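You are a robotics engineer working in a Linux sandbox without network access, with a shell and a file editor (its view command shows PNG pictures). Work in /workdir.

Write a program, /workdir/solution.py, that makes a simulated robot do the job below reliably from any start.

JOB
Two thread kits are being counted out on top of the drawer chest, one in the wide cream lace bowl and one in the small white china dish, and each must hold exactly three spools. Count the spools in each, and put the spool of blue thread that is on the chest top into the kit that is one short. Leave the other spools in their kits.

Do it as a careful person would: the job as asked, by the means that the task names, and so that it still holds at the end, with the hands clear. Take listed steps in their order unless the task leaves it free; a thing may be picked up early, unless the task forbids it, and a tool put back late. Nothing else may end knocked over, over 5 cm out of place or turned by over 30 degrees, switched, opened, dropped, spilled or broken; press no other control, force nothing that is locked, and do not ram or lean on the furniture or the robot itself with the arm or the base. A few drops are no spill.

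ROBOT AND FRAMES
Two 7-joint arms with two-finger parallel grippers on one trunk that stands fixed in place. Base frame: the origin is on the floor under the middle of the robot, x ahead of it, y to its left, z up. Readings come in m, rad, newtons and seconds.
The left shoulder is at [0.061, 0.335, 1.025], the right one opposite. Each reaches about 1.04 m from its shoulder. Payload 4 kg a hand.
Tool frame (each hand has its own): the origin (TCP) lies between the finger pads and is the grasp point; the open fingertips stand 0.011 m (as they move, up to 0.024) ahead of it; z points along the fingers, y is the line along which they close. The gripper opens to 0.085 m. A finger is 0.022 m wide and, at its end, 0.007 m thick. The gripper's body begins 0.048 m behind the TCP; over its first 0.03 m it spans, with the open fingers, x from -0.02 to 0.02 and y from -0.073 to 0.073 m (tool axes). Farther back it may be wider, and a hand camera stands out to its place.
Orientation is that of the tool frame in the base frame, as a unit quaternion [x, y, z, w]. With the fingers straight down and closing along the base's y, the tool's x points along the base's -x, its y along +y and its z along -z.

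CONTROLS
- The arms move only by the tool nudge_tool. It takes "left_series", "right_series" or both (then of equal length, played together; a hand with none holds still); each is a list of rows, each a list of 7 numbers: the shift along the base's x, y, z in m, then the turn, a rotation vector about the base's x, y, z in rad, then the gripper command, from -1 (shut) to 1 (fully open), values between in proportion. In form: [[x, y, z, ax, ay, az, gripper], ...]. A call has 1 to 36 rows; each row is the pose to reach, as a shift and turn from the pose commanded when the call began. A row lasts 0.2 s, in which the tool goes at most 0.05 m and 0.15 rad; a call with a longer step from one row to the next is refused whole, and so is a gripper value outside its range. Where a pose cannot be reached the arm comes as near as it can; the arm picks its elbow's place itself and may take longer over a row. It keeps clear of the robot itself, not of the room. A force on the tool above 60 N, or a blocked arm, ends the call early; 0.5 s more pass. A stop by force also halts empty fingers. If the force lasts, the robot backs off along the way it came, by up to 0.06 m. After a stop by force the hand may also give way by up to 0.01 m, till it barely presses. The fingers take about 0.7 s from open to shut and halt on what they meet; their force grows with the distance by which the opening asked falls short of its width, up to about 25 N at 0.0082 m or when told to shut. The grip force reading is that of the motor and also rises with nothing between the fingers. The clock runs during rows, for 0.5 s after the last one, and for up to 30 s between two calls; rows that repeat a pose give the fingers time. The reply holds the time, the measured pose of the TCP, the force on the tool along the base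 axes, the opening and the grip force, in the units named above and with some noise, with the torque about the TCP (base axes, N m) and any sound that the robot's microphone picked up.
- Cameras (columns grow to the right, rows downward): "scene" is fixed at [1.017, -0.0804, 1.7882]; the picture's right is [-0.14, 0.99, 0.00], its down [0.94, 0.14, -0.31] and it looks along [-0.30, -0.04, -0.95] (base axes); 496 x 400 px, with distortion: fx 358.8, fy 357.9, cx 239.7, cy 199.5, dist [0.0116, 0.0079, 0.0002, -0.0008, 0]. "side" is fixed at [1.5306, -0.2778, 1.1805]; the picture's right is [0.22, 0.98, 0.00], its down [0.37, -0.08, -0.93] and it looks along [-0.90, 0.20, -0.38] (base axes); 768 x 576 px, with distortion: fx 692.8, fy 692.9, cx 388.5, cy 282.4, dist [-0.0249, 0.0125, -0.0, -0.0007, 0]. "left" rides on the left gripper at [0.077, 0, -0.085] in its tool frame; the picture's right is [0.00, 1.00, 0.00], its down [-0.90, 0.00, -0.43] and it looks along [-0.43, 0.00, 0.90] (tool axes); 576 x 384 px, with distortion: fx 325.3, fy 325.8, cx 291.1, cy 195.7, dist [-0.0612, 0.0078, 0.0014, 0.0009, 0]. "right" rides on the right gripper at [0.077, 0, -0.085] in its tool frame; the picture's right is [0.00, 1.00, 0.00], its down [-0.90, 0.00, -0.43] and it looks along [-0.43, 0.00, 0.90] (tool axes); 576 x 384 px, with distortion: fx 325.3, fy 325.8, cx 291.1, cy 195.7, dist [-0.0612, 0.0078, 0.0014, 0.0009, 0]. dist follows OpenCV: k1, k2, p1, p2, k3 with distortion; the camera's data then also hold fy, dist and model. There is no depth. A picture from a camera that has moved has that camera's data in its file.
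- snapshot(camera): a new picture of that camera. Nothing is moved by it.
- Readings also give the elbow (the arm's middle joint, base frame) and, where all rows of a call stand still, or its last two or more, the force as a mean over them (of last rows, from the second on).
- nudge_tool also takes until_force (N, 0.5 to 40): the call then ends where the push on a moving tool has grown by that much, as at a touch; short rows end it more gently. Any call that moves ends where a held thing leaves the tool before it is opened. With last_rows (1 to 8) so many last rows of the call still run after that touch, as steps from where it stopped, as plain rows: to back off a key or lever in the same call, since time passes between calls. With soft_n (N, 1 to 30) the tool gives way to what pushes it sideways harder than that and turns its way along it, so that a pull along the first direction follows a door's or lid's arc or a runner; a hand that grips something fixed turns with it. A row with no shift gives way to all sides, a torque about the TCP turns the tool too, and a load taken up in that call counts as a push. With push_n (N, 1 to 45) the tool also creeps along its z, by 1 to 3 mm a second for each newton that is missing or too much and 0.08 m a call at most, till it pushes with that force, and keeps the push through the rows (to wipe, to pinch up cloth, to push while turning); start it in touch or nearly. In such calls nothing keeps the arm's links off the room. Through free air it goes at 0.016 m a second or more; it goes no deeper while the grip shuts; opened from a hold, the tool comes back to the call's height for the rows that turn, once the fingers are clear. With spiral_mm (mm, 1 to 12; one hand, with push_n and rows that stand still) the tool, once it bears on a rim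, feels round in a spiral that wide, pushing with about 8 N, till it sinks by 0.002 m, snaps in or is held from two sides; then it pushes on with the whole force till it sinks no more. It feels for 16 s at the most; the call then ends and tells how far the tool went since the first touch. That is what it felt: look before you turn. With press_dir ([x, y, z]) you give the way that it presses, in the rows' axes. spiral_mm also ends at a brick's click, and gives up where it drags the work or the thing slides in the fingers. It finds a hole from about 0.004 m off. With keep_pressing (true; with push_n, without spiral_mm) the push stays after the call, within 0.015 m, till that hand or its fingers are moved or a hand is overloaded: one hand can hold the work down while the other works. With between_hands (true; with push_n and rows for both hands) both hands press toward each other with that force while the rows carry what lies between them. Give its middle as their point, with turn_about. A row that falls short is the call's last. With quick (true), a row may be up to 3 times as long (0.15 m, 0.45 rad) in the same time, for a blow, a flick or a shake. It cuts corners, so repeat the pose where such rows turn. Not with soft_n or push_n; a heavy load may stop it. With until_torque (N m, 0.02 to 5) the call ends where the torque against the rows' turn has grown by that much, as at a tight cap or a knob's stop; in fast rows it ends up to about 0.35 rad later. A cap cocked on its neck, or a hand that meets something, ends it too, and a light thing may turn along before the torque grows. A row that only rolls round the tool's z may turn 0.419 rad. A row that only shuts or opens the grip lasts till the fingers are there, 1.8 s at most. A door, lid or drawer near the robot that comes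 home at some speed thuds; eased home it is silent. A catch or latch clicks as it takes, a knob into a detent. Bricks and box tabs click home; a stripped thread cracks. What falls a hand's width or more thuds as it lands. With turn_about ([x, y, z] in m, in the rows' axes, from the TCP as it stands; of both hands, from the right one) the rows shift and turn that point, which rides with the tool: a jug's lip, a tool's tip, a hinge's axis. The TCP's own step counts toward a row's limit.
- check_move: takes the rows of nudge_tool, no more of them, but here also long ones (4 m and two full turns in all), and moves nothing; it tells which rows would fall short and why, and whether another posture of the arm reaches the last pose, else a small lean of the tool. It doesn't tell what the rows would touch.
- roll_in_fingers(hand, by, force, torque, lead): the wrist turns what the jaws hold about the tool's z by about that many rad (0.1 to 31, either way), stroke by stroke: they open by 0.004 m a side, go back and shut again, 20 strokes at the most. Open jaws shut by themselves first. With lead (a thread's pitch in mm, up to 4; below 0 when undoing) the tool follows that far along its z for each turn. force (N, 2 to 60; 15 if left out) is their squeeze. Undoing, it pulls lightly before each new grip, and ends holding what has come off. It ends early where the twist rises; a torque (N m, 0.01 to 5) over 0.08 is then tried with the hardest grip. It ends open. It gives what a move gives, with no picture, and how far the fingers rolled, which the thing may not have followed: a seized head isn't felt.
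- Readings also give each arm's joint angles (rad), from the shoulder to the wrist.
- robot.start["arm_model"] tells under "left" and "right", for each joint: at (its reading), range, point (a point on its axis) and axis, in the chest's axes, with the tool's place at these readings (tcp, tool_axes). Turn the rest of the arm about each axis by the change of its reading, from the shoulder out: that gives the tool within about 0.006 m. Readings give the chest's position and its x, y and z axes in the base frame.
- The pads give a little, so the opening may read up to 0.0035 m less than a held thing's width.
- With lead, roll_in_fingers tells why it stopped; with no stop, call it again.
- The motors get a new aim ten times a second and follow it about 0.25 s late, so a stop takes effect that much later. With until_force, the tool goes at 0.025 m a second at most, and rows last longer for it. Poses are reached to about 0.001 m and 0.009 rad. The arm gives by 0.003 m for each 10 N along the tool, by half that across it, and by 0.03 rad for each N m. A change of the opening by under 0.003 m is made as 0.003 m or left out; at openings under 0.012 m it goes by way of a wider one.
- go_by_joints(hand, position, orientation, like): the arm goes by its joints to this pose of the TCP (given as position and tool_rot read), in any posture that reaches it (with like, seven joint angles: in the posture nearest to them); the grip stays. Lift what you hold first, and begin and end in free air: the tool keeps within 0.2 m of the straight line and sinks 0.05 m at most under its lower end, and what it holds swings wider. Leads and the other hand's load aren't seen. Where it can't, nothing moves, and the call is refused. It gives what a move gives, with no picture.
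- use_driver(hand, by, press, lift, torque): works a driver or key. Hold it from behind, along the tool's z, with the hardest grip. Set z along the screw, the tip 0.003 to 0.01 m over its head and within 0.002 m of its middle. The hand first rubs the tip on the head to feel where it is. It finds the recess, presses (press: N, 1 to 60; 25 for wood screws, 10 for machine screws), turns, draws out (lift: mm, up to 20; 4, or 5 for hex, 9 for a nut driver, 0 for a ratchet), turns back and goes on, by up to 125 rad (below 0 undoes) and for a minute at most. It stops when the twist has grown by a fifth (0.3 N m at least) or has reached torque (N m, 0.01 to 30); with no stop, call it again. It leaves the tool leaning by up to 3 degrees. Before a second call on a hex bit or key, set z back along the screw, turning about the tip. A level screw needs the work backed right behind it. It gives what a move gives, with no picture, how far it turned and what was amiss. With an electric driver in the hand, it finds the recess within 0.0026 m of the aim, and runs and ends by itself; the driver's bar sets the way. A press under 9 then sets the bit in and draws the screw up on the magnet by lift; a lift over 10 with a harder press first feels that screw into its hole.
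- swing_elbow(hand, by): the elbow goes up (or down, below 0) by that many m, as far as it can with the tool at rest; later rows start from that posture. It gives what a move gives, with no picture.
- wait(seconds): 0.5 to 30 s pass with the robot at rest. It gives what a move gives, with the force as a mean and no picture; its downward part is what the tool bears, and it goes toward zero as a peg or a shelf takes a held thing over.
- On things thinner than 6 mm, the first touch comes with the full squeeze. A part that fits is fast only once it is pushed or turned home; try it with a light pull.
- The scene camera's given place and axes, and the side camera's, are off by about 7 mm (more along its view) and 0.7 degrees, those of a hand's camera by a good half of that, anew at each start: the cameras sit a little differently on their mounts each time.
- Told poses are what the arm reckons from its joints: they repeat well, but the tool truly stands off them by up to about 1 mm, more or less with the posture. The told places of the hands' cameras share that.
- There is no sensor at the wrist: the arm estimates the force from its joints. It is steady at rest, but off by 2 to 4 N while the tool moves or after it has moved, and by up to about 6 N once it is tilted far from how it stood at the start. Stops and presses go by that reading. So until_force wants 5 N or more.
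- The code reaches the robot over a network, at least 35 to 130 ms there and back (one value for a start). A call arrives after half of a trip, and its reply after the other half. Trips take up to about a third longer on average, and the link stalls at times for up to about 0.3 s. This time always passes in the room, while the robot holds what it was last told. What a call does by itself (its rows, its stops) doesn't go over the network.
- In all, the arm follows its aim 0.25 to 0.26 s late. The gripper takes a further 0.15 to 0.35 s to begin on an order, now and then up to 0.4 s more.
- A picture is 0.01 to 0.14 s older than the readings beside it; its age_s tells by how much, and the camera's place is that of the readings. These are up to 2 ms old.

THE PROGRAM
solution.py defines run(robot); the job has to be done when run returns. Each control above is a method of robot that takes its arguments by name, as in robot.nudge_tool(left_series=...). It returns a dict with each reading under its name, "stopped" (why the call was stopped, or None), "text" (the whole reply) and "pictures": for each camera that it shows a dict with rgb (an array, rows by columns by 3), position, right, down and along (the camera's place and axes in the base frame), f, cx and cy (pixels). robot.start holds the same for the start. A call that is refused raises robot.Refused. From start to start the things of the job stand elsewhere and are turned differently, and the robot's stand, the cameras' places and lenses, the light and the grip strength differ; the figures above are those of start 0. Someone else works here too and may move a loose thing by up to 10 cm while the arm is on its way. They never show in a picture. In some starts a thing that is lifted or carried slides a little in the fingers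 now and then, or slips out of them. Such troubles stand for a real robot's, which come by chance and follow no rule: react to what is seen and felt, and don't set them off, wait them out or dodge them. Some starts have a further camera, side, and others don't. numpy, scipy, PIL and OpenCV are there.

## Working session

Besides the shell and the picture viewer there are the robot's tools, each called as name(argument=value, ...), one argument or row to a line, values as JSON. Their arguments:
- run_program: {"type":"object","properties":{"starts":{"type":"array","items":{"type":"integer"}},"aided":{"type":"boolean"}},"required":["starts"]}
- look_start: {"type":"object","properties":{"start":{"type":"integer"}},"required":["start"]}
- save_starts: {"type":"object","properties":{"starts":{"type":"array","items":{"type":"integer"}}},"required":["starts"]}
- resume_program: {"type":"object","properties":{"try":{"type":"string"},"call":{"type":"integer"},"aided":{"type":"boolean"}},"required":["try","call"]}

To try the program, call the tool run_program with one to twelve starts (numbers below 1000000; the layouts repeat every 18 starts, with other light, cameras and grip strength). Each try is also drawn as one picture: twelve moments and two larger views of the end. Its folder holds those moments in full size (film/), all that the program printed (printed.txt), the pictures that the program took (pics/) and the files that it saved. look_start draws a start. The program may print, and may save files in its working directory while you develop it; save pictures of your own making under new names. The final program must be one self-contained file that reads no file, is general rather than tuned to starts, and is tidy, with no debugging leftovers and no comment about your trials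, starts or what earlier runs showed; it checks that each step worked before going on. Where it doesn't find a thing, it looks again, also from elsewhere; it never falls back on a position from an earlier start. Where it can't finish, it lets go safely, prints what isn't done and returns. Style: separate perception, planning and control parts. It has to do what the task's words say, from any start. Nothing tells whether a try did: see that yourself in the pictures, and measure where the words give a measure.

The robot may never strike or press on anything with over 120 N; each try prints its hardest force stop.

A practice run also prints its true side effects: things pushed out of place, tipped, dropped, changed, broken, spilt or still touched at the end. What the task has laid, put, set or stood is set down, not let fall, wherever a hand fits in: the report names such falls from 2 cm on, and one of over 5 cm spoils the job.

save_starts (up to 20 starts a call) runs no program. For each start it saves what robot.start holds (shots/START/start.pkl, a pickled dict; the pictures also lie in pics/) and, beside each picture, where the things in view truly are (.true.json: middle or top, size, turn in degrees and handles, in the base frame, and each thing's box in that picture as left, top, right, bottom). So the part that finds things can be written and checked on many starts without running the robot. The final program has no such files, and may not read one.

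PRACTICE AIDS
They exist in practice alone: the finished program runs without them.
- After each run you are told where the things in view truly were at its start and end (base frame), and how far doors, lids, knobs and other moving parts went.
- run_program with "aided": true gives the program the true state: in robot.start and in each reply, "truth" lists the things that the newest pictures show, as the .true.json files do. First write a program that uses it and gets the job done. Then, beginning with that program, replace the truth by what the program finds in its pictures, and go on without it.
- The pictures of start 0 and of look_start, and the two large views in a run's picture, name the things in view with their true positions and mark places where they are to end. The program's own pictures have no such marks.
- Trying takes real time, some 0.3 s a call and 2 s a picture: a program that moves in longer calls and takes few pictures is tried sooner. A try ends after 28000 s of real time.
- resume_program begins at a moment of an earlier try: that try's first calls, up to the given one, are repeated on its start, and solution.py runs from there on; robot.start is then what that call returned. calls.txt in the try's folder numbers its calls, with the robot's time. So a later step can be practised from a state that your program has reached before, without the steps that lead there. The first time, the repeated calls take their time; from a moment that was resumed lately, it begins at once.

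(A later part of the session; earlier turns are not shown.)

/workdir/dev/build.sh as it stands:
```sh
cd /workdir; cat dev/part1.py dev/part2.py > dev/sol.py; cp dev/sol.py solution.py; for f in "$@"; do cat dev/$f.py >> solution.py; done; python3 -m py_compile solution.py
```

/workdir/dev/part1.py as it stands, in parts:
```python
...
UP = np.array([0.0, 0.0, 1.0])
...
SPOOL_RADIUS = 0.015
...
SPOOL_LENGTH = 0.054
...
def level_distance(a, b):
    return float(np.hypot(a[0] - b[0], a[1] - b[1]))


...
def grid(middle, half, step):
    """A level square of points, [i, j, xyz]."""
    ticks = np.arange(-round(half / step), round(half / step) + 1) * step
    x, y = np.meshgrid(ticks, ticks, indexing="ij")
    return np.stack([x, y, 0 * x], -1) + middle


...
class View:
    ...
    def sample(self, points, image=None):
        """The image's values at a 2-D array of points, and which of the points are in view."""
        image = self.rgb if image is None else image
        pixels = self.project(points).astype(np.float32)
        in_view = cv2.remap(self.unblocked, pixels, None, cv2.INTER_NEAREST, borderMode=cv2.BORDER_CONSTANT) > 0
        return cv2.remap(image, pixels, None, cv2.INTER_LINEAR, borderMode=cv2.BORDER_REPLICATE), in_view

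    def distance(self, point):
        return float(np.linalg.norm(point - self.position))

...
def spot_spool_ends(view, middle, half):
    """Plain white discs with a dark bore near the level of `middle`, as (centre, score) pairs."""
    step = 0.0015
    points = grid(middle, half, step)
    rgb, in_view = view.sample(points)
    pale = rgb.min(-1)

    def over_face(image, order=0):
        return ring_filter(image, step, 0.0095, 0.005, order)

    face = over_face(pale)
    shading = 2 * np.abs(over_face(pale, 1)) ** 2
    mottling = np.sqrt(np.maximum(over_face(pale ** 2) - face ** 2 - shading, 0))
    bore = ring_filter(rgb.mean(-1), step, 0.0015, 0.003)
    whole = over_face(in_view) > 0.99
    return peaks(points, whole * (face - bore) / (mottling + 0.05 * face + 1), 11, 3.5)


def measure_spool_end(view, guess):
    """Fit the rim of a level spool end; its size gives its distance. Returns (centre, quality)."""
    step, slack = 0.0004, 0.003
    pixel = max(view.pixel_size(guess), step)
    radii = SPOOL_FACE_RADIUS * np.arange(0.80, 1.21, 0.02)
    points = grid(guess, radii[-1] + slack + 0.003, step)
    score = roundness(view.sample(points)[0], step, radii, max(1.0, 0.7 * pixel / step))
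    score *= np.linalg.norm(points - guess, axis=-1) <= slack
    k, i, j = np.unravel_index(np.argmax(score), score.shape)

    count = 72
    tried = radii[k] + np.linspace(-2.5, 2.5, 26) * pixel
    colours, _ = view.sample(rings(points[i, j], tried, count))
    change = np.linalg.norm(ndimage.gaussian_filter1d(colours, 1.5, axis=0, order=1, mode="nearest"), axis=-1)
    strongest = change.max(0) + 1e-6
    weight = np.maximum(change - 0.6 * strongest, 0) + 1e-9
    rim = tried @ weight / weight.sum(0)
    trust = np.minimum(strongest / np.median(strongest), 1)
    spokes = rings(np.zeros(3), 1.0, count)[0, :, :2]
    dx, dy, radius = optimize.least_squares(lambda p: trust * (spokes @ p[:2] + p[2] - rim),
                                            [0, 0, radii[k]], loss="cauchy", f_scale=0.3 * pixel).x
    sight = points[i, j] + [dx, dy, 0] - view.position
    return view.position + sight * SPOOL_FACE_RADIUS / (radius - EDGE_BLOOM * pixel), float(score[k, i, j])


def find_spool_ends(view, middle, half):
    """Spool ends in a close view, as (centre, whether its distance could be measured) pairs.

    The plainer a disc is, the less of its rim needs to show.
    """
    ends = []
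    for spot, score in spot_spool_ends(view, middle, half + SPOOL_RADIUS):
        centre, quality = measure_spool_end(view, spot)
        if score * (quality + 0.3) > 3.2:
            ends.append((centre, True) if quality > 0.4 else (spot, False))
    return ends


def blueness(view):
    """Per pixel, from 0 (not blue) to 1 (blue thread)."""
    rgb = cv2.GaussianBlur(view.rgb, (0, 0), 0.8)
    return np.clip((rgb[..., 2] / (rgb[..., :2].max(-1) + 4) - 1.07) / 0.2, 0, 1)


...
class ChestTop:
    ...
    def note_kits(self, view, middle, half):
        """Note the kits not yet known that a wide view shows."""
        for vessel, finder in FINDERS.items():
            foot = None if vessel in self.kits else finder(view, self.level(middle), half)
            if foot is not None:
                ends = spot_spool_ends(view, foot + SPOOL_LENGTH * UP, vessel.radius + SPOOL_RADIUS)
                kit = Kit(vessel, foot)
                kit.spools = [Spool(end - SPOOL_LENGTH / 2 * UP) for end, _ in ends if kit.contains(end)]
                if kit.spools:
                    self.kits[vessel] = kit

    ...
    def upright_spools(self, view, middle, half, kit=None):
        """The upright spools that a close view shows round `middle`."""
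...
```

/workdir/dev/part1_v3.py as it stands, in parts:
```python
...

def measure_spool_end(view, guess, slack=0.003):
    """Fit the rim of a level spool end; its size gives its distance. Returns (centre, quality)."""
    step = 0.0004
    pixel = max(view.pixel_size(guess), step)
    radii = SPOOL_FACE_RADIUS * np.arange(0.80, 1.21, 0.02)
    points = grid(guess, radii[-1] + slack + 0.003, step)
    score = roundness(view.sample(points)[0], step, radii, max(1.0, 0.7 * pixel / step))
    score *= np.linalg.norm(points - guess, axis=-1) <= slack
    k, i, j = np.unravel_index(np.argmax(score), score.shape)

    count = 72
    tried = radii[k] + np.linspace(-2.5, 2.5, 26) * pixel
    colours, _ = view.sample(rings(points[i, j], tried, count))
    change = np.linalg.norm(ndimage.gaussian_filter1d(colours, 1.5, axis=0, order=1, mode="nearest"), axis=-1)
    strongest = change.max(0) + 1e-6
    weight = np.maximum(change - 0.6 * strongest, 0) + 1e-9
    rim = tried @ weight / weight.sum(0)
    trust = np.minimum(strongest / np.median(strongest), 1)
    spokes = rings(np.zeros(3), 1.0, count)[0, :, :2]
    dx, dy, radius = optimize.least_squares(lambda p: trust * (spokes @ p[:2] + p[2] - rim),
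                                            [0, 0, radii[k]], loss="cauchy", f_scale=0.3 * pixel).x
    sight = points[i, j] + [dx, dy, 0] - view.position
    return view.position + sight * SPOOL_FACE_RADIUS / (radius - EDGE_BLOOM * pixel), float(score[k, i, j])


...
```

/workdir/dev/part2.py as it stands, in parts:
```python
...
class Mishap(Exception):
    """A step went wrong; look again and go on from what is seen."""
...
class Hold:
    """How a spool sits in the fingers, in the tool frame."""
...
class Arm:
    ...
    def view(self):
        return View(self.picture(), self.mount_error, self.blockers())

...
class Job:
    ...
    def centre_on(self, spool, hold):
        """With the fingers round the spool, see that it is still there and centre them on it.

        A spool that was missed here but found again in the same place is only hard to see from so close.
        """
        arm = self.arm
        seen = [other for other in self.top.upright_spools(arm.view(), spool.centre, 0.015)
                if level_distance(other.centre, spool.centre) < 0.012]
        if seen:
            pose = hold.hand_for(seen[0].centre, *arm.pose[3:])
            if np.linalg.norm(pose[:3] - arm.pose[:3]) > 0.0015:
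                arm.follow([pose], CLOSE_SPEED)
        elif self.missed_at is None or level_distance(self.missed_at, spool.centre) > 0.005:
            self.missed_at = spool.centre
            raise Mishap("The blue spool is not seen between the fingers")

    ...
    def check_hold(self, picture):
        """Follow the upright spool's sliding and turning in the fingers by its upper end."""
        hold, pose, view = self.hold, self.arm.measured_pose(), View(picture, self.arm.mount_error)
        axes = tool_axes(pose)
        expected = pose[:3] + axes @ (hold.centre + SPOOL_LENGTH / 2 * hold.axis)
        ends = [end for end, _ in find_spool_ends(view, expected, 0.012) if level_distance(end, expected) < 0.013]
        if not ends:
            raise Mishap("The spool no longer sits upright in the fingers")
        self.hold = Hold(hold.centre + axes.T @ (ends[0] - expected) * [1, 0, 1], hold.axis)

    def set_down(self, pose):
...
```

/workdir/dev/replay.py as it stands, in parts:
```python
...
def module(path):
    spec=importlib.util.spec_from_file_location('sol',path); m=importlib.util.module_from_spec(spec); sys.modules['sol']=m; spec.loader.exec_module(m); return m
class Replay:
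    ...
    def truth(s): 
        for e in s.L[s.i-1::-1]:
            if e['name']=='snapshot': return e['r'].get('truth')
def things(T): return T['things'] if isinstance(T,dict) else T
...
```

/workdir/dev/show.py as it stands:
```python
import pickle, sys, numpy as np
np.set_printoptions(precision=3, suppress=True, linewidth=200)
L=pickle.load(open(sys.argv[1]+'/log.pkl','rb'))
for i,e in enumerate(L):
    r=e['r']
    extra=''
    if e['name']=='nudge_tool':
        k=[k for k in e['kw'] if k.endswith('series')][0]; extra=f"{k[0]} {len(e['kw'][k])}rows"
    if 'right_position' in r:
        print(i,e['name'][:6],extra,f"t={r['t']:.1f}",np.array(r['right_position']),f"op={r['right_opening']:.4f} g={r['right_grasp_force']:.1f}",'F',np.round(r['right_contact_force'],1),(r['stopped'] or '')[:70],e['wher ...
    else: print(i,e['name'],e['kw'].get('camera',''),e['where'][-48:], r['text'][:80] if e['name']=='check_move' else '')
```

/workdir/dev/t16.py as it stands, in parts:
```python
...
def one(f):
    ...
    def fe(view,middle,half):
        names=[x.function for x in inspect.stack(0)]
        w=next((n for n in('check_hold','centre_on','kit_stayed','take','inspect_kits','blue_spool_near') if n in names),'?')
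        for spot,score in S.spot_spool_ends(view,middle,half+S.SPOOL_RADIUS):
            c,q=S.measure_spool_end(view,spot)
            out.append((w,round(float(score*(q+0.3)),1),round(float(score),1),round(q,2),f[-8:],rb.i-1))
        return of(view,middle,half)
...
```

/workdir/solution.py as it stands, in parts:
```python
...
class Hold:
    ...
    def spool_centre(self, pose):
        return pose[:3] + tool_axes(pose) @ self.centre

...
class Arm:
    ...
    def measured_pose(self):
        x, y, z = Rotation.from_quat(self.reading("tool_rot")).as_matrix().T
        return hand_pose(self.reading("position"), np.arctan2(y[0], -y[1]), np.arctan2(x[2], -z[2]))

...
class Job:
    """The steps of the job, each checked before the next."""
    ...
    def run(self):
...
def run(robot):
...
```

View /workdir/dev/out.png

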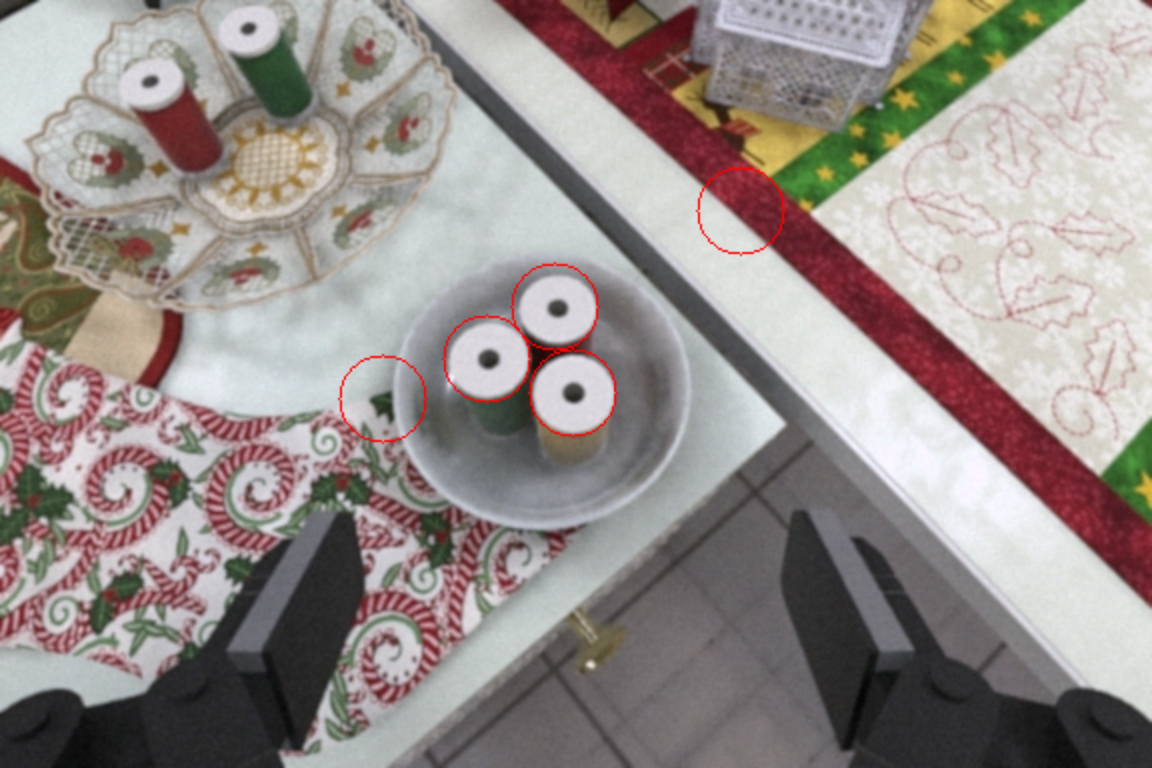

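```bash
cd /workdir && python3 - <<'EOF'
def rep(s,a,b,n=1):
    assert s.count(a)==n,(s.count(a),a)
    return s.replace(a,b)
p=open('dev/part1.py').read()
p=rep(p,'''    step = 0.0015
    points = grid(middle, half, step)
    rgb, in_view = view.sample(points)
    pale = rgb.min(-1)
''','''    step = 0.0015
    points = grid(middle, half + SPOOL_RADIUS, step)
    rgb, in_view = view.sample(points)
    pale = rgb.min(-1)
''')
p=rep(p,"    whole = over_face(in_view) > 0.99\n","    whole = (over_face(in_view) > 0.99) & (np.abs(points - middle).max(-1) <= half)\n")
p=rep(p,'''def measure_spool_end(view, guess):
    """Fit the rim of a level spool end; its size gives its distance. Returns (centre, quality)."""
    step, slack = 0.0004, 0.003
''','''def measure_spool_end(view, guess, slack=0.003):
    """Fit the rim of a level spool end; its size gives its distance. Returns (centre, quality)."""
    step = 0.0004
''')
p=rep(p,"    for spot, score in spot_spool_ends(view, middle, half + SPOOL_RADIUS):\n","    for spot, score in spot_spool_ends(view, middle, half):\n")
p=rep(p,"spot_spool_ends(view, foot + SPOOL_LENGTH * UP, vessel.radius + SPOOL_RADIUS)","spot_spool_ends(view, foot + SPOOL_LENGTH * UP, vessel.radius)")
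p=rep(p,'''def blueness(view):''','''def track_spool_end(view, expected, slack):
    """The centre of a spool end that is expected near a point, by its rim or else by its bore, or None."""
    centre, quality = measure_spool_end(view, expected, slack)
    if quality > 0.4:
        return centre
    return next((centre for centre, _ in find_spool_ends(view, expected, slack)), None)


def blueness(view):''')
open('dev/part1.py','w').write(p)
p=open('dev/part2.py').read()
p=rep(p,'''        ends = [end for end, _ in find_spool_ends(view, expected, 0.012) if level_distance(end, expected) < 0.013]
        if not ends:
            raise Mishap("The spool no longer sits upright in the fingers")
        self.hold = Hold(hold.centre + axes.T @ (ends[0] - expected) * [1, 0, 1], hold.axis)
''','''        end = track_spool_end(view, expected, 0.012)
        if end is None:
            raise Mishap("The spool no longer sits upright in the fingers")
        self.hold = Hold(hold.centre + axes.T @ (end - expected) * [1, 0, 1], hold.axis)
''')
p=rep(p,'''        seen = [other for other in self.top.upright_spools(arm.view(), spool.centre, 0.015)
                if level_distance(other.centre, spool.centre) < 0.012]
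''','''        seen = self.top.upright_spools(arm.view(), spool.centre, 0.012)
''')
open('dev/part2.py','w').write(p)
EOF
sed -i 's/half+S.SPOOL_RADIUS):/half):/' dev/t16.py; sh dev/build.sh harness; python3 dev/t16.py runs/012*; cat dev/track.py | head -40
```

```text
start118 Counted 2 in the lace bowl, 3 in the china dish. | StopIteration('diverged at 17: nudge_tool vs check_move') | 
('blue_spool_near', False) 1 [(2.0, 3.8, 0.22, 'start116', 7)]
('blue_spool_near', True) 61 [(4.5, 4.2, 0.77, 'start114', 27), (7.1, 9.6, 0.44, 'start112', 7), (7.2, 9.1, 0.49, 'start115', 7), (7.4, 6.5, 0.83, 'start120', 27)]
('centre_on', True) 12 [(6.8, 7.9, 0.56, 'start109', 11), (8.0, 9.9, 0.51, 'start120', 11), (8.4, 8.8, 0.65, 'start113', 11), (8.5, 9.3, 0.62, 'start121', 11)]
('inspect_kits', False) 6 [(1.5, 3.8, 0.09, 'start116', 32), (1.5, 3.8, 0.11, 'start115', 30), (1.6, 3.8, 0.13, 'start118', 5)]
('inspect_kits', True) 126 [(9.9, 9.0, 0.79, 'start109', 5), (10.3, 8.7, 0.88, 'start119', 5), (10.4, 9.4, 0.8, 'start109', 5), (10.4, 9.5, 0.8, 'start109', 31)]
('kit_stayed', True) 46 [(6.1, 8.2, 0.45, 'start120', 17), (6.7, 8.6, 0.48, 'start109', 17), (7.0, 8.1, 0.56, 'start109', 17), (7.0, 8.8, 0.5, 'start120', 17)]
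('take', True) 12 [(7.8, 11.1, 0.4, 'start115', 9), (7.8, 11.6, 0.38, 'start121', 9), (7.9, 10.6, 0.45, 'start109', 9), (7.9, 10.9, 0.43, 'start122', 9)]
import pickle, sys, numpy as np
from replay import things
for f in sys.argv[1:]:
    L=pickle.load(open(f+'/log.pkl','rb')); st=pickle.load(open(f+'/start.pkl','rb'))
    b=np.array([t for t in things(st['truth']) if t['name']=='lace bowl'][0]['centre']); out=[]; last=None; nb={}
    for i,e in enumerate(L):
        if e['name']!='snapshot': continue
        for t in things(e['r']['truth']):
            if t['name']!='thread spool': continue
            rel=np.array(t['centre'])-b
            k=[j for j,q in enumerate([(-0.003,0.033),(0.036,-0.005),(-0.138,-0.180),(-0.128,-0.149),(-0.105,-0.171)]) if np.linalg.norm(rel[:2]-q)<0.003 and rel[2]<0.025]
            if k: continue
            s=f"{t['centre']}t{t['tilt']}y{t['yaw']:.0f}".replace(' ','')
            if s!=last and 'put_into>view' not in e['where']: out.append(f"{i}:{s}")
            last=s
    print(f[-7:],' '.join(out))
```

run_program(
  starts=[118],
  aided=true,
)

```text
start 118: the program ran to its end; ended at 66 s after 33 calls; force stops 0; side effects: none; picture: runs/013_start118/film.png
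truly, at the start (base frame, m): thread spool middle [0.646, -0.208, 0.787], turned -38.0 degrees; lace bowl middle [0.934, -0.184, 0.778], turned -33.0 degrees; large lace snowflake middle [0.515, -0.063, 0.763], turned -33.0 degrees; tumbler ruler middle [0.73, 0.095, 0.859], turned -17.0 degrees; wrought easel middle [0.737, 0.108, 0.887], turned -17.0 degrees; small lace snowflake middle [0.616, -0.098, 0.763], turned -40.0 degrees; quilted placemat middle [0.709, 0.041, 0.761], its own corners [[0.458, -0.002, 0.762], [0.825, -0.169, 0.762], [0.966, 0.093, 0.762], [0.59, 0.251, 0.762]], 100% lying open; thread spool middle [0.796, -0.364, 0.796], turned -44.0 degrees; thread spool middle [0.806, -0.332, 0.796], turned -46.0 degrees; bead dish middle [0.81, -0.35, 0.779], turned -45.0 degrees; thread spool middle [0.828, -0.354, 0.795], turned -45.0 degrees
truly, at the end (base frame, m): thread spool middle [0.92, -0.201, 0.789], turned -42.0 degrees; lace bowl middle [0.934, -0.184, 0.778], turned -33.0 degrees; thread spool middle [0.796, -0.364, 0.796], turned -44.0 degrees; thread spool middle [0.806, -0.332, 0.796], turned -46.0 degrees; small lace snowflake middle [0.616, -0.098, 0.763], turned -40.0 degrees; bead dish middle [0.81, -0.35, 0.779], turned -45.0 degrees; thread spool middle [0.828, -0.354, 0.795], turned -45.0 degrees; christmas stocking middle [0.75, -0.184, 0.762], its own corners [[0.596, -0.013, 0.763], [0.776, -0.378, 0.762], [0.838, -0.015, 0.763], [0.685, 0.012, 0.764]], 100% lying open; large lace snowflake middle [0.515, -0.063, 0.763], turned -33.0 degrees
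truly, parts that move: top chest drawer slides from 0 (shut) to 344 (open) mm: 0 at the start, 0 to 0 on the way, 0 at the end; second chest drawer slides from 0 (shut) to 344 (open) mm: 0 at the start, 0 to 0 on the way, 0 at the end; third chest drawer slides from 0 (shut) to 344 (open) mm: 0 at the start, 0 to 0 on the way, 0 at the end
Counted 2 in the lace bowl, 3 in the china dish.
Done: the blue spool stands in the lace bowl, and each kit holds 3 spools.
```

```bash
cd /workdir && cd dev && python3 track.py ../runs/013_start118; cd ..; python3 - <<'EOF'
import sys; sys.path.insert(0,'dev')
from replay import *
f='runs/013_start118'
S=module(f+'/solution.py'); rb=Replay(f); job=S.Job(rb)
o1=job.check_hold
def ch(p):
    o1(p); c=job.hold.spool_centre(job.arm.measured_pose())
    t=min([t for t in things(rb.truth()) if t['name']=='thread spool'],key=lambda t:np.linalg.norm(np.array(t['centre'])-c))
    print(rb.i,'hold',job.hold.centre,'err mm',np.round(1000*(c-t['centre']),1),'tilt',t['tilt'])
job.check_hold=ch; job.run()
EOF
python3 dev/show.py runs/013_start118 | sed -n 12,30p | cut -c1-170
```

```text
tart118 3:[0.646,-0.208,0.787]t0y-38 14:[0.646,-0.208,0.826]t0y-37 16:[0.758,-0.206,0.832]t0y-37 18:[0.852,-0.203,0.828]t0y-43 20:[0.92,-0.201,0.798]t0y-42 26:[0.92,-0.201,0.789]t0y-42
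Counted 2 in the lace bowl, 3 in the china dish.
15 hold [-0.0053  0.      0.0174] err mm [1.3 1.2 1.6] tilt 0
17 hold [-0.0056  0.      0.0178] err mm [1.7 1.7 1.3] tilt 0
19 hold [-0.0048  0.      0.0174] err mm [1.4 1.5 1.6] tilt 0
21 hold [-0.0041  0.      0.0174] err mm [1.4 1.4 1.5] tilt 0
Done: the blue spool stands in the lace bowl, and each kit holds 3 spools.
11 snapshot right n>_run_code>put_into>take>centre_on>view>picture 
12 nudge_ r 1rows t=32.7 [ 0.64  -0.214  0.804] op=0.0301 g=22.1 F [-0.4  2.9  0.3]  _main>_run_code>put_into>take>set_opening>_nudge 
13 nudge_ r 6rows t=34.5 [ 0.64  -0.214  0.843] op=0.0301 g=22.1 F [-0.1  1.5 -3.2]  e_as_main>_run_code>put_into>carry>follow>_nudge 
14 snapshot right _run_module_as_main>_run_code>put_into>picture 
15 nudge_ r 9rows t=37.2 [ 0.752 -0.211  0.849] op=0.0301 g=21.8 F [ 0.3  0.8 -4.2]  >_run_code>put_into>approach>carry>follow>_nudge 
16 snapshot right dule_as_main>_run_code>put_into>approach>picture 
17 nudge_ r 8rows t=40.7 [ 0.845 -0.208  0.845] op=0.0301 g=21.9 F [0.9 1.6 0.1]  >_run_code>put_into>approach>carry>follow>_nudge 
18 snapshot right dule_as_main>_run_code>put_into>approach>picture 
19 nudge_ r 7rows t=43.9 [ 0.913 -0.206  0.814] op=0.0301 g=22.0 F [-0.8  1.4 -2.3]  e_as_main>_run_code>put_into>carry>follow>_nudge 
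20 snapshot right _run_module_as_main>_run_code>put_into>picture 
21 nudge_ r 5rows t=45.7 [ 0.914 -0.206  0.813] op=0.0301 g=21.4 F [-1.7  1.  -2.5]  >_run_code>put_into>set_down>carry>follow>_nudge 
22 nudge_ r 14rows t=48.0 [ 0.914 -0.206  0.806] op=0.0301 g=22.2 F [-0.8  1.5 -1.1] stopped in row 9 (right hand): the force on the tool changed by as muc ut_into>set_do
23 nudge_ r 1rows t=49.2 [ 0.914 -0.206  0.805] op=0.0424 g=0.1 F [-1.   1.8 -1.7]  ode>put_into>set_down>release>set_opening>_nudge 
24 nudge_ r 9rows t=51.6 [ 0.866 -0.245  0.858] op=0.0424 g=0.1 F [-0.1  0.5 -2. ]  run_code>put_into>set_down>release>follow>_nudge 
25 nudge_ r 10rows t=54.2 [ 0.743 -0.228  1.072] op=0.0424 g=0.1 F [-1.1  1.1 -1.3]  ool>blue_spool_near>look_at>travel>follow>_nudge 
26 snapshot right _blue_spool>blue_spool_near>look_at>view>picture 
27 nudge_ r 8rows t=57.0 [ 0.825 -0.201  0.918] op=0.0424 g=0.0 F [-1.2  1.5 -3.5]  n_code>confirm>inspect_kits>travel>follow>_nudge 
28 snapshot right e_as_main>_run_code>confirm>inspect_kits>picture 
29 nudge_ r 9rows t=59.6 [ 0.699 -0.349  0.918] op=0.0424 g=0.1 F [-0.4  1.4 -1.6]  n_code>confirm>inspect_kits>travel>follow>_nudge 
```

```bash
cd /workdir && cat dev/mkinject.py; cat dev/inject.py; cat dev/harness.py; cat dev/events.py | head -20; python3 dev/show.py runs/012_start120 | sed -n 12,24p | cut -c1-170
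```

```text
# usage: mkinject.py start:call:frac:tipdeg:tipdir ...
import sys; sys.path.insert(0,'dev')
from common import load
tab={}
for a in sys.argv[1:]:
    st,*spec=a.split(':'); p=load(int(st))['pictures']['scene']
    tab[f"{p['position'][0]:.4f}{p['f']:.1f}"]=[float(x) for x in spec]
open('dev/inject.py','w').write(f"_TAB={tab!r}\n"+'''
def INJECT(s, kw):
    import traceback
    p=s.start['pictures']['scene']; spec=_TAB.get(f"{p['position'][0]:.4f}{p['f']:.1f}")
    names=[x.name for x in traceback.extract_stack()]
    if spec is None or 'carry' not in names or '_square_up' in names: return kw
    s.__dict__['n']=s.__dict__.get('n',-1)+1
    call,frac,tip,way=spec
    if s.__dict__['n']!=call: return kw
    rows=np.array(kw['right_series']); k=max(1,int(frac*len(rows))); g=2*0.05/0.085-1
    if tip:
        axis=np.cross(UP,direction(np.radians(way))); last=rows[k-1]; n=int(tip/7)+1
        turn=[[*(last[:3]+[0,0,0.01*(j+1)/n]),*(Rotation.from_rotvec(axis*np.radians(tip)*(j+1)/n)*Rotation.from_rotvec(last[3:6])).as_rotvec(),-1] for j in range(n)]
        rows=np.vstack([rows[:k],turn,[[*turn[-1][:6],g]]*4])
    else:
        rows[k:,6]=g; rows=np.vstack([rows,rows[-1:],rows[-1:]])[:k+3]
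    return dict(kw,right_series=rows.tolist())
''')
_TAB={'0.7367322.1': [1.0, 0.4, 0.0, 0.0], '0.9770338.5': [2.0, 0.3, 0.0, 0.0], '0.9701340.5': [3.0, 0.5, 0.0, 0.0], '0.8370391.1': [1.0, 0.5, 40.0, 0.0], '0.8708508.0': [1.0, 0.5, 40.0, 90.0], '1.0147315.5': [1.0, 0.6, 40.0, 225.0]}

def INJECT(s, kw):
    import traceback
    p=s.start['pictures']['scene']; spec=_TAB.get(f"{p['position'][0]:.4f}{p['f']:.1f}")
    names=[x.name for x in traceback.extract_stack()]
    if spec is None or 'carry' not in names or '_square_up' in names: return kw
    s.__dict__['n']=s.__dict__.get('n',-1)+1
    call,frac,tip,way=spec
    if s.__dict__['n']!=call: return kw
    rows=np.array(kw['right_series']); k=max(1,int(frac*len(rows))); g=2*0.05/0.085-1
    if tip:
        axis=np.cross(UP,direction(np.radians(way))); last=rows[k-1]; n=int(tip/7)+1
        turn=[[*(last[:3]+[0,0,0.01*(j+1)/n]),*(Rotation.from_rotvec(axis*np.radians(tip)*(j+1)/n)*Rotation.from_rotvec(last[3:6])).as_rotvec(),-1] for j in range(n)]
        rows=np.vstack([rows[:k],turn,[[*turn[-1][:6],g]]*4])
    else:
        rows[k:,6]=g; rows=np.vstack([rows,rows[-1:],rows[-1:]])[:k+3]
    return dict(kw,right_series=rows.tolist())


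# ---- development only
import pickle as _pickle, time as _time
_run = run
class _Spy:
    def __init__(s, robot):
        s._r = robot; s.start = robot.start; s.Refused = robot.Refused; s.log = []; s.last = robot.start
    def __getattr__(s, name):
        f = getattr(s._r, name)
        def call(**kw):
            if name == 'nudge_tool' and INJECT: kw = INJECT(s, kw)
            r = f(**kw)
            if 'right_position' in r: s.last = r
            import traceback
            where = '>'.join(x.name for x in traceback.extract_stack()[:-1] if x.name not in ('run','<module>','call'))[-90:]
            s.log.append(dict(name=name, kw=kw, where=where, r={k: v for k, v in r.items() if k != 'arm_model'}, tcp=s.last['right_position'], rot=s.last['right_tool_rot']))
            return r
        return call
INJECT = None
def run(robot):
    spy = _Spy(robot)
    try: _run(spy)
    finally:
        _pickle.dump(spy.log, open('log.pkl', 'wb')); _pickle.dump(robot.start, open('start.pkl', 'wb'))
import pickle, sys, numpy as np
from replay import things
np.set_printoptions(precision=3, suppress=True, linewidth=200)
for f in sys.argv[1:]:
    L=pickle.load(open(f+'/log.pkl','rb'))
    out=[]
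    for i,e in enumerate(L):
        r=e['r']
        if 'carry' in e['where'] and 'right_grasp_force' in r: out.append(f"{r['right_grasp_force']:.0f}")
        if r.get('stopped') and 'changed by as much' not in r['stopped']: out.append(f"[{i}:{r['stopped']}]")
        extra=[l for l in r['text'].split('\n') if l and not l.startswith(('t:','left','right','chest','stopped'))]
        if extra and e['name'] not in('snapshot','check_move'): out.append(f"<{i}:{extra}>")
        if e['name']=='snapshot' and 'put_into>view' in e['where'] and r.get('truth'):
            t=min([t for t in things(r['truth']) if t['name']=='thread spool'],key=lambda t:np.linalg.norm(np.array(t['centre'])-e['tcp']))
            out.append(f"({t['tilt']}°,{1000*(t['centre'][2]-e['tcp'][2]):.0f})")
    print(f[-12:],' '.join(out)[:500])
11 snapshot right n>_run_code>put_into>take>centre_on>view>picture 
12 nudge_ r 5rows t=32.8 [ 0.603 -0.089  0.802] op=0.0605 g=0.1 F [-0.4 -0.6  1.4]  >_run_code>put_into>take>centre_on>follow>_nudge 
13 nudge_ r 1rows t=34.6 [ 0.603 -0.089  0.802] op=0.0304 g=43.5 F [-0.4 -0.6  1.5]  _main>_run_code>put_into>take>set_opening>_nudge 
14 nudge_ r 7rows t=36.6 [ 0.6   -0.092  0.843] op=0.0304 g=43.9 F [0.1 1.  0.9]  e_as_main>_run_code>put_into>carry>follow>_nudge 
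15 snapshot right _run_module_as_main>_run_code>put_into>picture 
16 nudge_ r 9rows t=39.2 [ 0.711 -0.094  0.851] op=0.0304 g=44.1 F [0.1 0.8 0.8]  >_run_code>put_into>approach>carry>follow>_nudge 
17 snapshot right dule_as_main>_run_code>put_into>approach>picture 
18 nudge_ r 8rows t=42.5 [ 0.812 -0.101  0.841] op=0.0304 g=44.3 F [-0.4 -0.5  1.2]  >_run_code>put_into>approach>carry>follow>_nudge 
19 snapshot right dule_as_main>_run_code>put_into>approach>picture 
20 nudge_ r 7rows t=45.8 [ 0.872 -0.105  0.815] op=0.0304 g=44.2 F [-0.4 -0.7  0.5]  e_as_main>_run_code>put_into>carry>follow>_nudge 
21 snapshot right _run_module_as_main>_run_code>put_into>picture 
22 nudge_ r 5rows t=47.5 [ 0.871 -0.105  0.814] op=0.0304 g=43.5 F [-0.6 -0.2  0.2]  >_run_code>put_into>set_down>carry>follow>_nudge 
23 nudge_ r 14rows t=50.4 [ 0.872 -0.104  0.804] op=0.0304 g=43.4 F [-0.5  0.   0.9] stopped in row 12 (right hand): the force on the tool changed by as mu ut_into>set_do
```

```bash
cd /workdir && python3 dev/mkinject.py 35:1:0.5:0:0 36:1:0.7:40:45 37:2:0.6:40:0 30:3:0.3:0:0 31:2:0.3:40:180 && sh dev/build.sh harness inject
```

```text
(no output)
```

run_program(
  starts=[35,36,37,30,31],
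  aided=true,
)

```text
start 35: the program ran to its end; ended at 95 s after 51 calls; force stops 0; side effects: none; picture: runs/014_start35/film.png
truly, at the start (base frame, m): thread spool middle [0.553, -0.086, 0.787], turned 59.0 degrees; lace bowl middle [0.899, -0.078, 0.778], turned -33.0 degrees; tumbler ruler middle [0.695, 0.201, 0.859], turned -17.0 degrees; wrought easel middle [0.702, 0.214, 0.887], turned -17.0 degrees; large lace snowflake middle [0.48, 0.043, 0.763], turned -33.0 degrees; quilted placemat middle [0.674, 0.147, 0.761], its own corners [[0.422, 0.104, 0.762], [0.79, -0.063, 0.762], [0.931, 0.199, 0.762], [0.554, 0.357, 0.762]], 100% lying open; small lace snowflake middle [0.58, 0.008, 0.763], turned -40.0 degrees; christmas stocking middle [0.715, -0.078, 0.762], its own corners [[0.561, 0.093, 0.763], [0.74, -0.272, 0.762], [0.803, 0.091, 0.763], [0.649, 0.118, 0.764]], 100% lying open; top chest drawer middle [0.663, -0.001, 0.684], slid to 0.0 (shut 0.0, open 0.344); thread spool middle [0.761, -0.258, 0.796], turned -44.0 degrees
truly, at the end (base frame, m): thread spool middle [0.879, -0.096, 0.789], turned 30.0 degrees; lace bowl middle [0.899, -0.078, 0.778], turned -33.0 degrees; thread spool middle [0.761, -0.258, 0.796], turned -44.0 degrees; thread spool middle [0.77, -0.226, 0.796], turned -46.0 degrees; thread spool middle [0.793, -0.248, 0.795], turned -45.0 degrees; bead dish middle [0.774, -0.244, 0.779], turned -45.0 degrees; wrought easel middle [0.702, 0.214, 0.887], turned -17.0 degrees; christmas stocking middle [0.715, -0.078, 0.762], its own corners [[0.561, 0.093, 0.763], [0.74, -0.272, 0.762], [0.803, 0.091, 0.763], [0.649, 0.118, 0.764]], 100% lying open; tumbler ruler middle [0.695, 0.201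, 0.859], turned -17.0 degrees
truly, parts that move: top chest drawer slides from 0 (shut) to 344 (open) mm: 0 at the start, 0 to 0 on the way, 0 at the end; second chest drawer slides from 0 (shut) to 344 (open) mm: 0 at the start, 0 to 0 on the way, 0 at the end; third chest drawer slides from 0 (shut) to 344 (open) mm: 0 at the start, 0 to 0 on the way, 0 at the end
Counted 2 in the lace bowl, 3 in the china dish.
The spool slipped out of the fingers; looking again.
Done: the blue spool stands in the lace bowl, and each kit holds 3 spools.

start 36: the program ran to its end; ended at 130 s after 68 calls; force stops 0; side effects: none; picture: runs/014_start36/film.png
truly, at the start (base frame, m): thread spool middle [0.646, -0.104, 0.787], turned 122.0 degrees; lace bowl middle [0.934, -0.042, 0.778], turned -33.0 degrees; large lace snowflake middle [0.515, 0.078, 0.763], turned -33.0 degrees; tumbler ruler middle [0.73, 0.237, 0.859], turned -17.0 degrees; wrought easel middle [0.737, 0.249, 0.887], turned -17.0 degrees; small lace snowflake middle [0.615, 0.044, 0.763], turned -40.0 degrees; quilted placemat middle [0.709, 0.182, 0.761], its own corners [[0.457, 0.14, 0.762], [0.825, -0.028, 0.762], [0.966, 0.235, 0.762], [0.59, 0.392, 0.762]], 100% lying open; christmas stocking middle [0.75, -0.043, 0.762], its own corners [[0.596, 0.128, 0.763], [0.776, -0.237, 0.762], [0.838, 0.126, 0.763], [0.685, 0.153, 0.764]], 100% lying open; top chest drawer middle [0.698, 0.034, 0.684], slid to 0.0 (shut 0.0, open 0.344)
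truly, at the end (base frame, m): thread spool middle [0.912, -0.061, 0.789], turned -152.0 degrees; lace bowl middle [0.934, -0.042, 0.778], turned -33.0 degrees; thread spool middle [0.796, -0.222, 0.796], turned -44.0 degrees; thread spool middle [0.806, -0.191, 0.796], turned -45.0 degrees; thread spool middle [0.829, -0.213, 0.795], turned -45.0 degrees; bead dish middle [0.81, -0.208, 0.779], turned -45.0 degrees; wrought easel middle [0.737, 0.249, 0.887], turned -17.0 degrees
truly, parts that move: top chest drawer slides from 0 (shut) to 344 (open) mm: 0 at the start, 0 to 0 on the way, 0 at the end; second chest drawer slides from 0 (shut) to 344 (open) mm: 0 at the start, 0 to 0 on the way, 0 at the end; third chest drawer slides from 0 (shut) to 344 (open) mm: 0 at the start, 0 to 0 on the way, 0 at the end
Counted 2 in the lace bowl, 3 in the china dish.
The spool slipped out of the fingers; looking again.
Done: the blue spool stands in the lace bowl, and each kit holds 3 spools.

start 37: the program ran to its end; ended at 132 s after 68 calls; force stops 0; side effects: none; picture: runs/014_start37/film.png
truly, at the start (base frame, m): thread spool middle [0.561, -0.091, 0.787], turned -160.0 degrees; lace bowl middle [0.899, -0.078, 0.778], turned -33.0 degrees; large lace snowflake middle [0.48, 0.043, 0.763], turned -33.0 degrees; small lace snowflake middle [0.58, 0.008, 0.763], turned -40.0 degrees; tumbler ruler middle [0.695, 0.201, 0.859], turned -17.0 degrees; wrought easel middle [0.702, 0.213, 0.887], turned -17.0 degrees; quilted placemat middle [0.674, 0.147, 0.761], its own corners [[0.422, 0.104, 0.762], [0.79, -0.064, 0.762], [0.931, 0.199, 0.762], [0.554, 0.357, 0.762]], 100% lying open; christmas stocking middle [0.715,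 -0.078, 0.762], its own corners [[0.561, 0.093, 0.763], [0.74, -0.272, 0.762], [0.803, 0.09, 0.763], [0.649, 0.118, 0.764]], 100% lying open
truly, at the end (base frame, m): thread spool middle [0.878, -0.096, 0.789], turned -134.0 degrees; lace bowl middle [0.899, -0.078, 0.778], turned -33.0 degrees; thread spool middle [0.76, -0.258, 0.796], turned -44.0 degrees; thread spool middle [0.771, -0.227, 0.796], turned -45.0 degrees; thread spool middle [0.793, -0.249, 0.795], turned -45.0 degrees; bead dish middle [0.774, -0.244, 0.779], turned -45.0 degrees; wrought easel middle [0.702, 0.213, 0.887], turned -17.0 degrees; christmas stocking middle [0.716, -0.079, 0.762], its own corners [[0.563, 0.091, 0.763], [0.74, -0.272, 0.762], [0.803, 0.089, 0.763], [0.651, 0.115, 0.763]], 100% lying open; tumbler ruler middle [0.695, 0.201, 0.859], turned -17.0 degrees
truly, parts that move: top chest drawer slides from 0 (shut) to 344 (open) mm: 0 at the start, 0 to 0 on the way, 0 at the end; second chest drawer slides from 0 (shut) to 344 (open) mm: 0 at the start, 0 to 0 on the way, 0 at the end; third chest drawer slides from 0 (shut) to 344 (open) mm: 0 at the start, 0 to 0 on the way, 0 at the end
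Counted 2 in the lace bowl, 3 in the china dish.
The spool slipped out of the fingers; looking again.
Done: the blue spool stands in the lace bowl, and each kit holds 3 spools.

start 30: the program ran to its end; ended at 172 s after 111 calls; force stops 0; side effects: none; picture: runs/014_start30/film.png
truly, at the start (base frame, m): thread spool middle [0.611, -0.082, 0.787], turned -32.0 degrees; lace bowl middle [0.899, -0.078, 0.778], turned -33.0 degrees; large lace snowflake middle [0.48, 0.043, 0.763], turned -33.0 degrees; tumbler ruler middle [0.695, 0.201, 0.859], turned -17.0 degrees; small lace snowflake middle [0.58, 0.008, 0.763], turned -40.0 degrees; wrought easel middle [0.702, 0.214, 0.887], turned -17.0 degrees; quilted placemat middle [0.674, 0.147, 0.761], its own corners [[0.422, 0.104, 0.762], [0.79, -0.063, 0.762], [0.931, 0.199, 0.762], [0.554, 0.357, 0.762]], 100% lying open; christmas stocking middle [0.715, -0.078, 0.762], its own corners [[0.561, 0.093, 0.763], [0.74, -0.272, 0.762], [0.803, 0.091, 0.763], [0.649, 0.118, 0.764]], 100% lying open; thread spool middle [0.761, -0.258, 0.796], turned -44.0 degrees; top chest drawer middle [0.663, -0.001, 0.684], slid to 0.0 (shut 0.0, open 0.344); thread spool middle [0.77, -0.226, 0.796], turned -46.0 degrees
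truly, at the end (base frame, m): thread spool middle [0.879, -0.096, 0.789], turned -19.0 degrees; lace bowl middle [0.899, -0.078, 0.778], turned -33.0 degrees; thread spool middle [0.761, -0.258, 0.796], turned -44.0 degrees; thread spool middle [0.77, -0.226, 0.796], turned -46.0 degrees; thread spool middle [0.793, -0.248, 0.795], turned -45.0 degrees; bead dish middle [0.774, -0.244, 0.779], turned -45.0 degrees; wrought easel middle [0.702, 0.214, 0.887], turned -17.0 degrees; christmas stocking middle [0.715, -0.078, 0.762], its own corners [[0.561, 0.093, 0.763], [0.74, -0.272, 0.762], [0.803, 0.091, 0.763], [0.649, 0.118, 0.764]], 100% lying open; tumbler ruler middle [0.695, 0.201, 0.859], turned -17.0 degrees
truly, parts that move: top chest drawer slides from 0 (shut) to 344 (open) mm: 0 at the start, 0 to 0 on the way, 0 at the end; second chest drawer slides from 0 (shut) to 344 (open) mm: 0 at the start, 0 to 0 on the way, 0 at the end; third chest drawer slides from 0 (shut) to 344 (open) mm: 0 at the start, 0 to 0 on the way, 0 at the end
Counted 2 in the lace bowl, 3 in the china dish.
The spool slipped out of the fingers; looking again.
There is no way to set the spool down on the chest top; looking again.
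There is no way to set the spool down on the chest top.
Done: the blue spool stands in the lace bowl, and each kit holds 3 spools.

start 31: the program ran to its end; ended at 67 s after 32 calls; force stops 0; side effects: spool blue was dropped, not set down; thread spool was let fall 8 cm into its place; picture: runs/014_start31/film.png
truly, at the start (base frame, m): thread spool middle [0.622, -0.082, 0.787], turned 137.0 degrees; lace bowl middle [0.97, -0.078, 0.778], turned -33.0 degrees; large lace snowflake middle [0.551, 0.043, 0.763], turned -33.0 degrees; tumbler ruler middle [0.765, 0.201, 0.859], turned -17.0 degrees; wrought easel middle [0.773, 0.214, 0.887], turned -17.0 degrees; small lace snowflake middle [0.651, 0.008, 0.763], turned -40.0 degrees
truly, at the end (base frame, m): thread spool middle [0.816, -0.138, 0.776], turned 124.0 degrees; lace bowl middle [0.97, -0.078, 0.778], turned -33.0 degrees; thread spool middle [0.831, -0.257, 0.796], turned -44.0 degrees; thread spool middle [0.841, -0.226, 0.796], turned -46.0 degrees; bead dish middle [0.845, -0.244, 0.779], turned -45.0 degrees; thread spool middle [0.864, -0.248, 0.795], turned -45.0 degrees
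truly, parts that move: top chest drawer slides from 0 (shut) to 344 (open) mm: 0 at the start, 0 to 0 on the way, 0 at the end; second chest drawer slides from 0 (shut) to 344 (open) mm: 0 at the start, 0 to 0 on the way, 0 at the end; third chest drawer slides from 0 (shut) to 344 (open) mm: 0 at the start, 0 to 0 on the way, 0 at the end
Counted 2 in the lace bowl, 3 in the china dish.
The spool slipped out of the fingers; looking again.
Not done: there is no safe way to grasp the blue spool.
```

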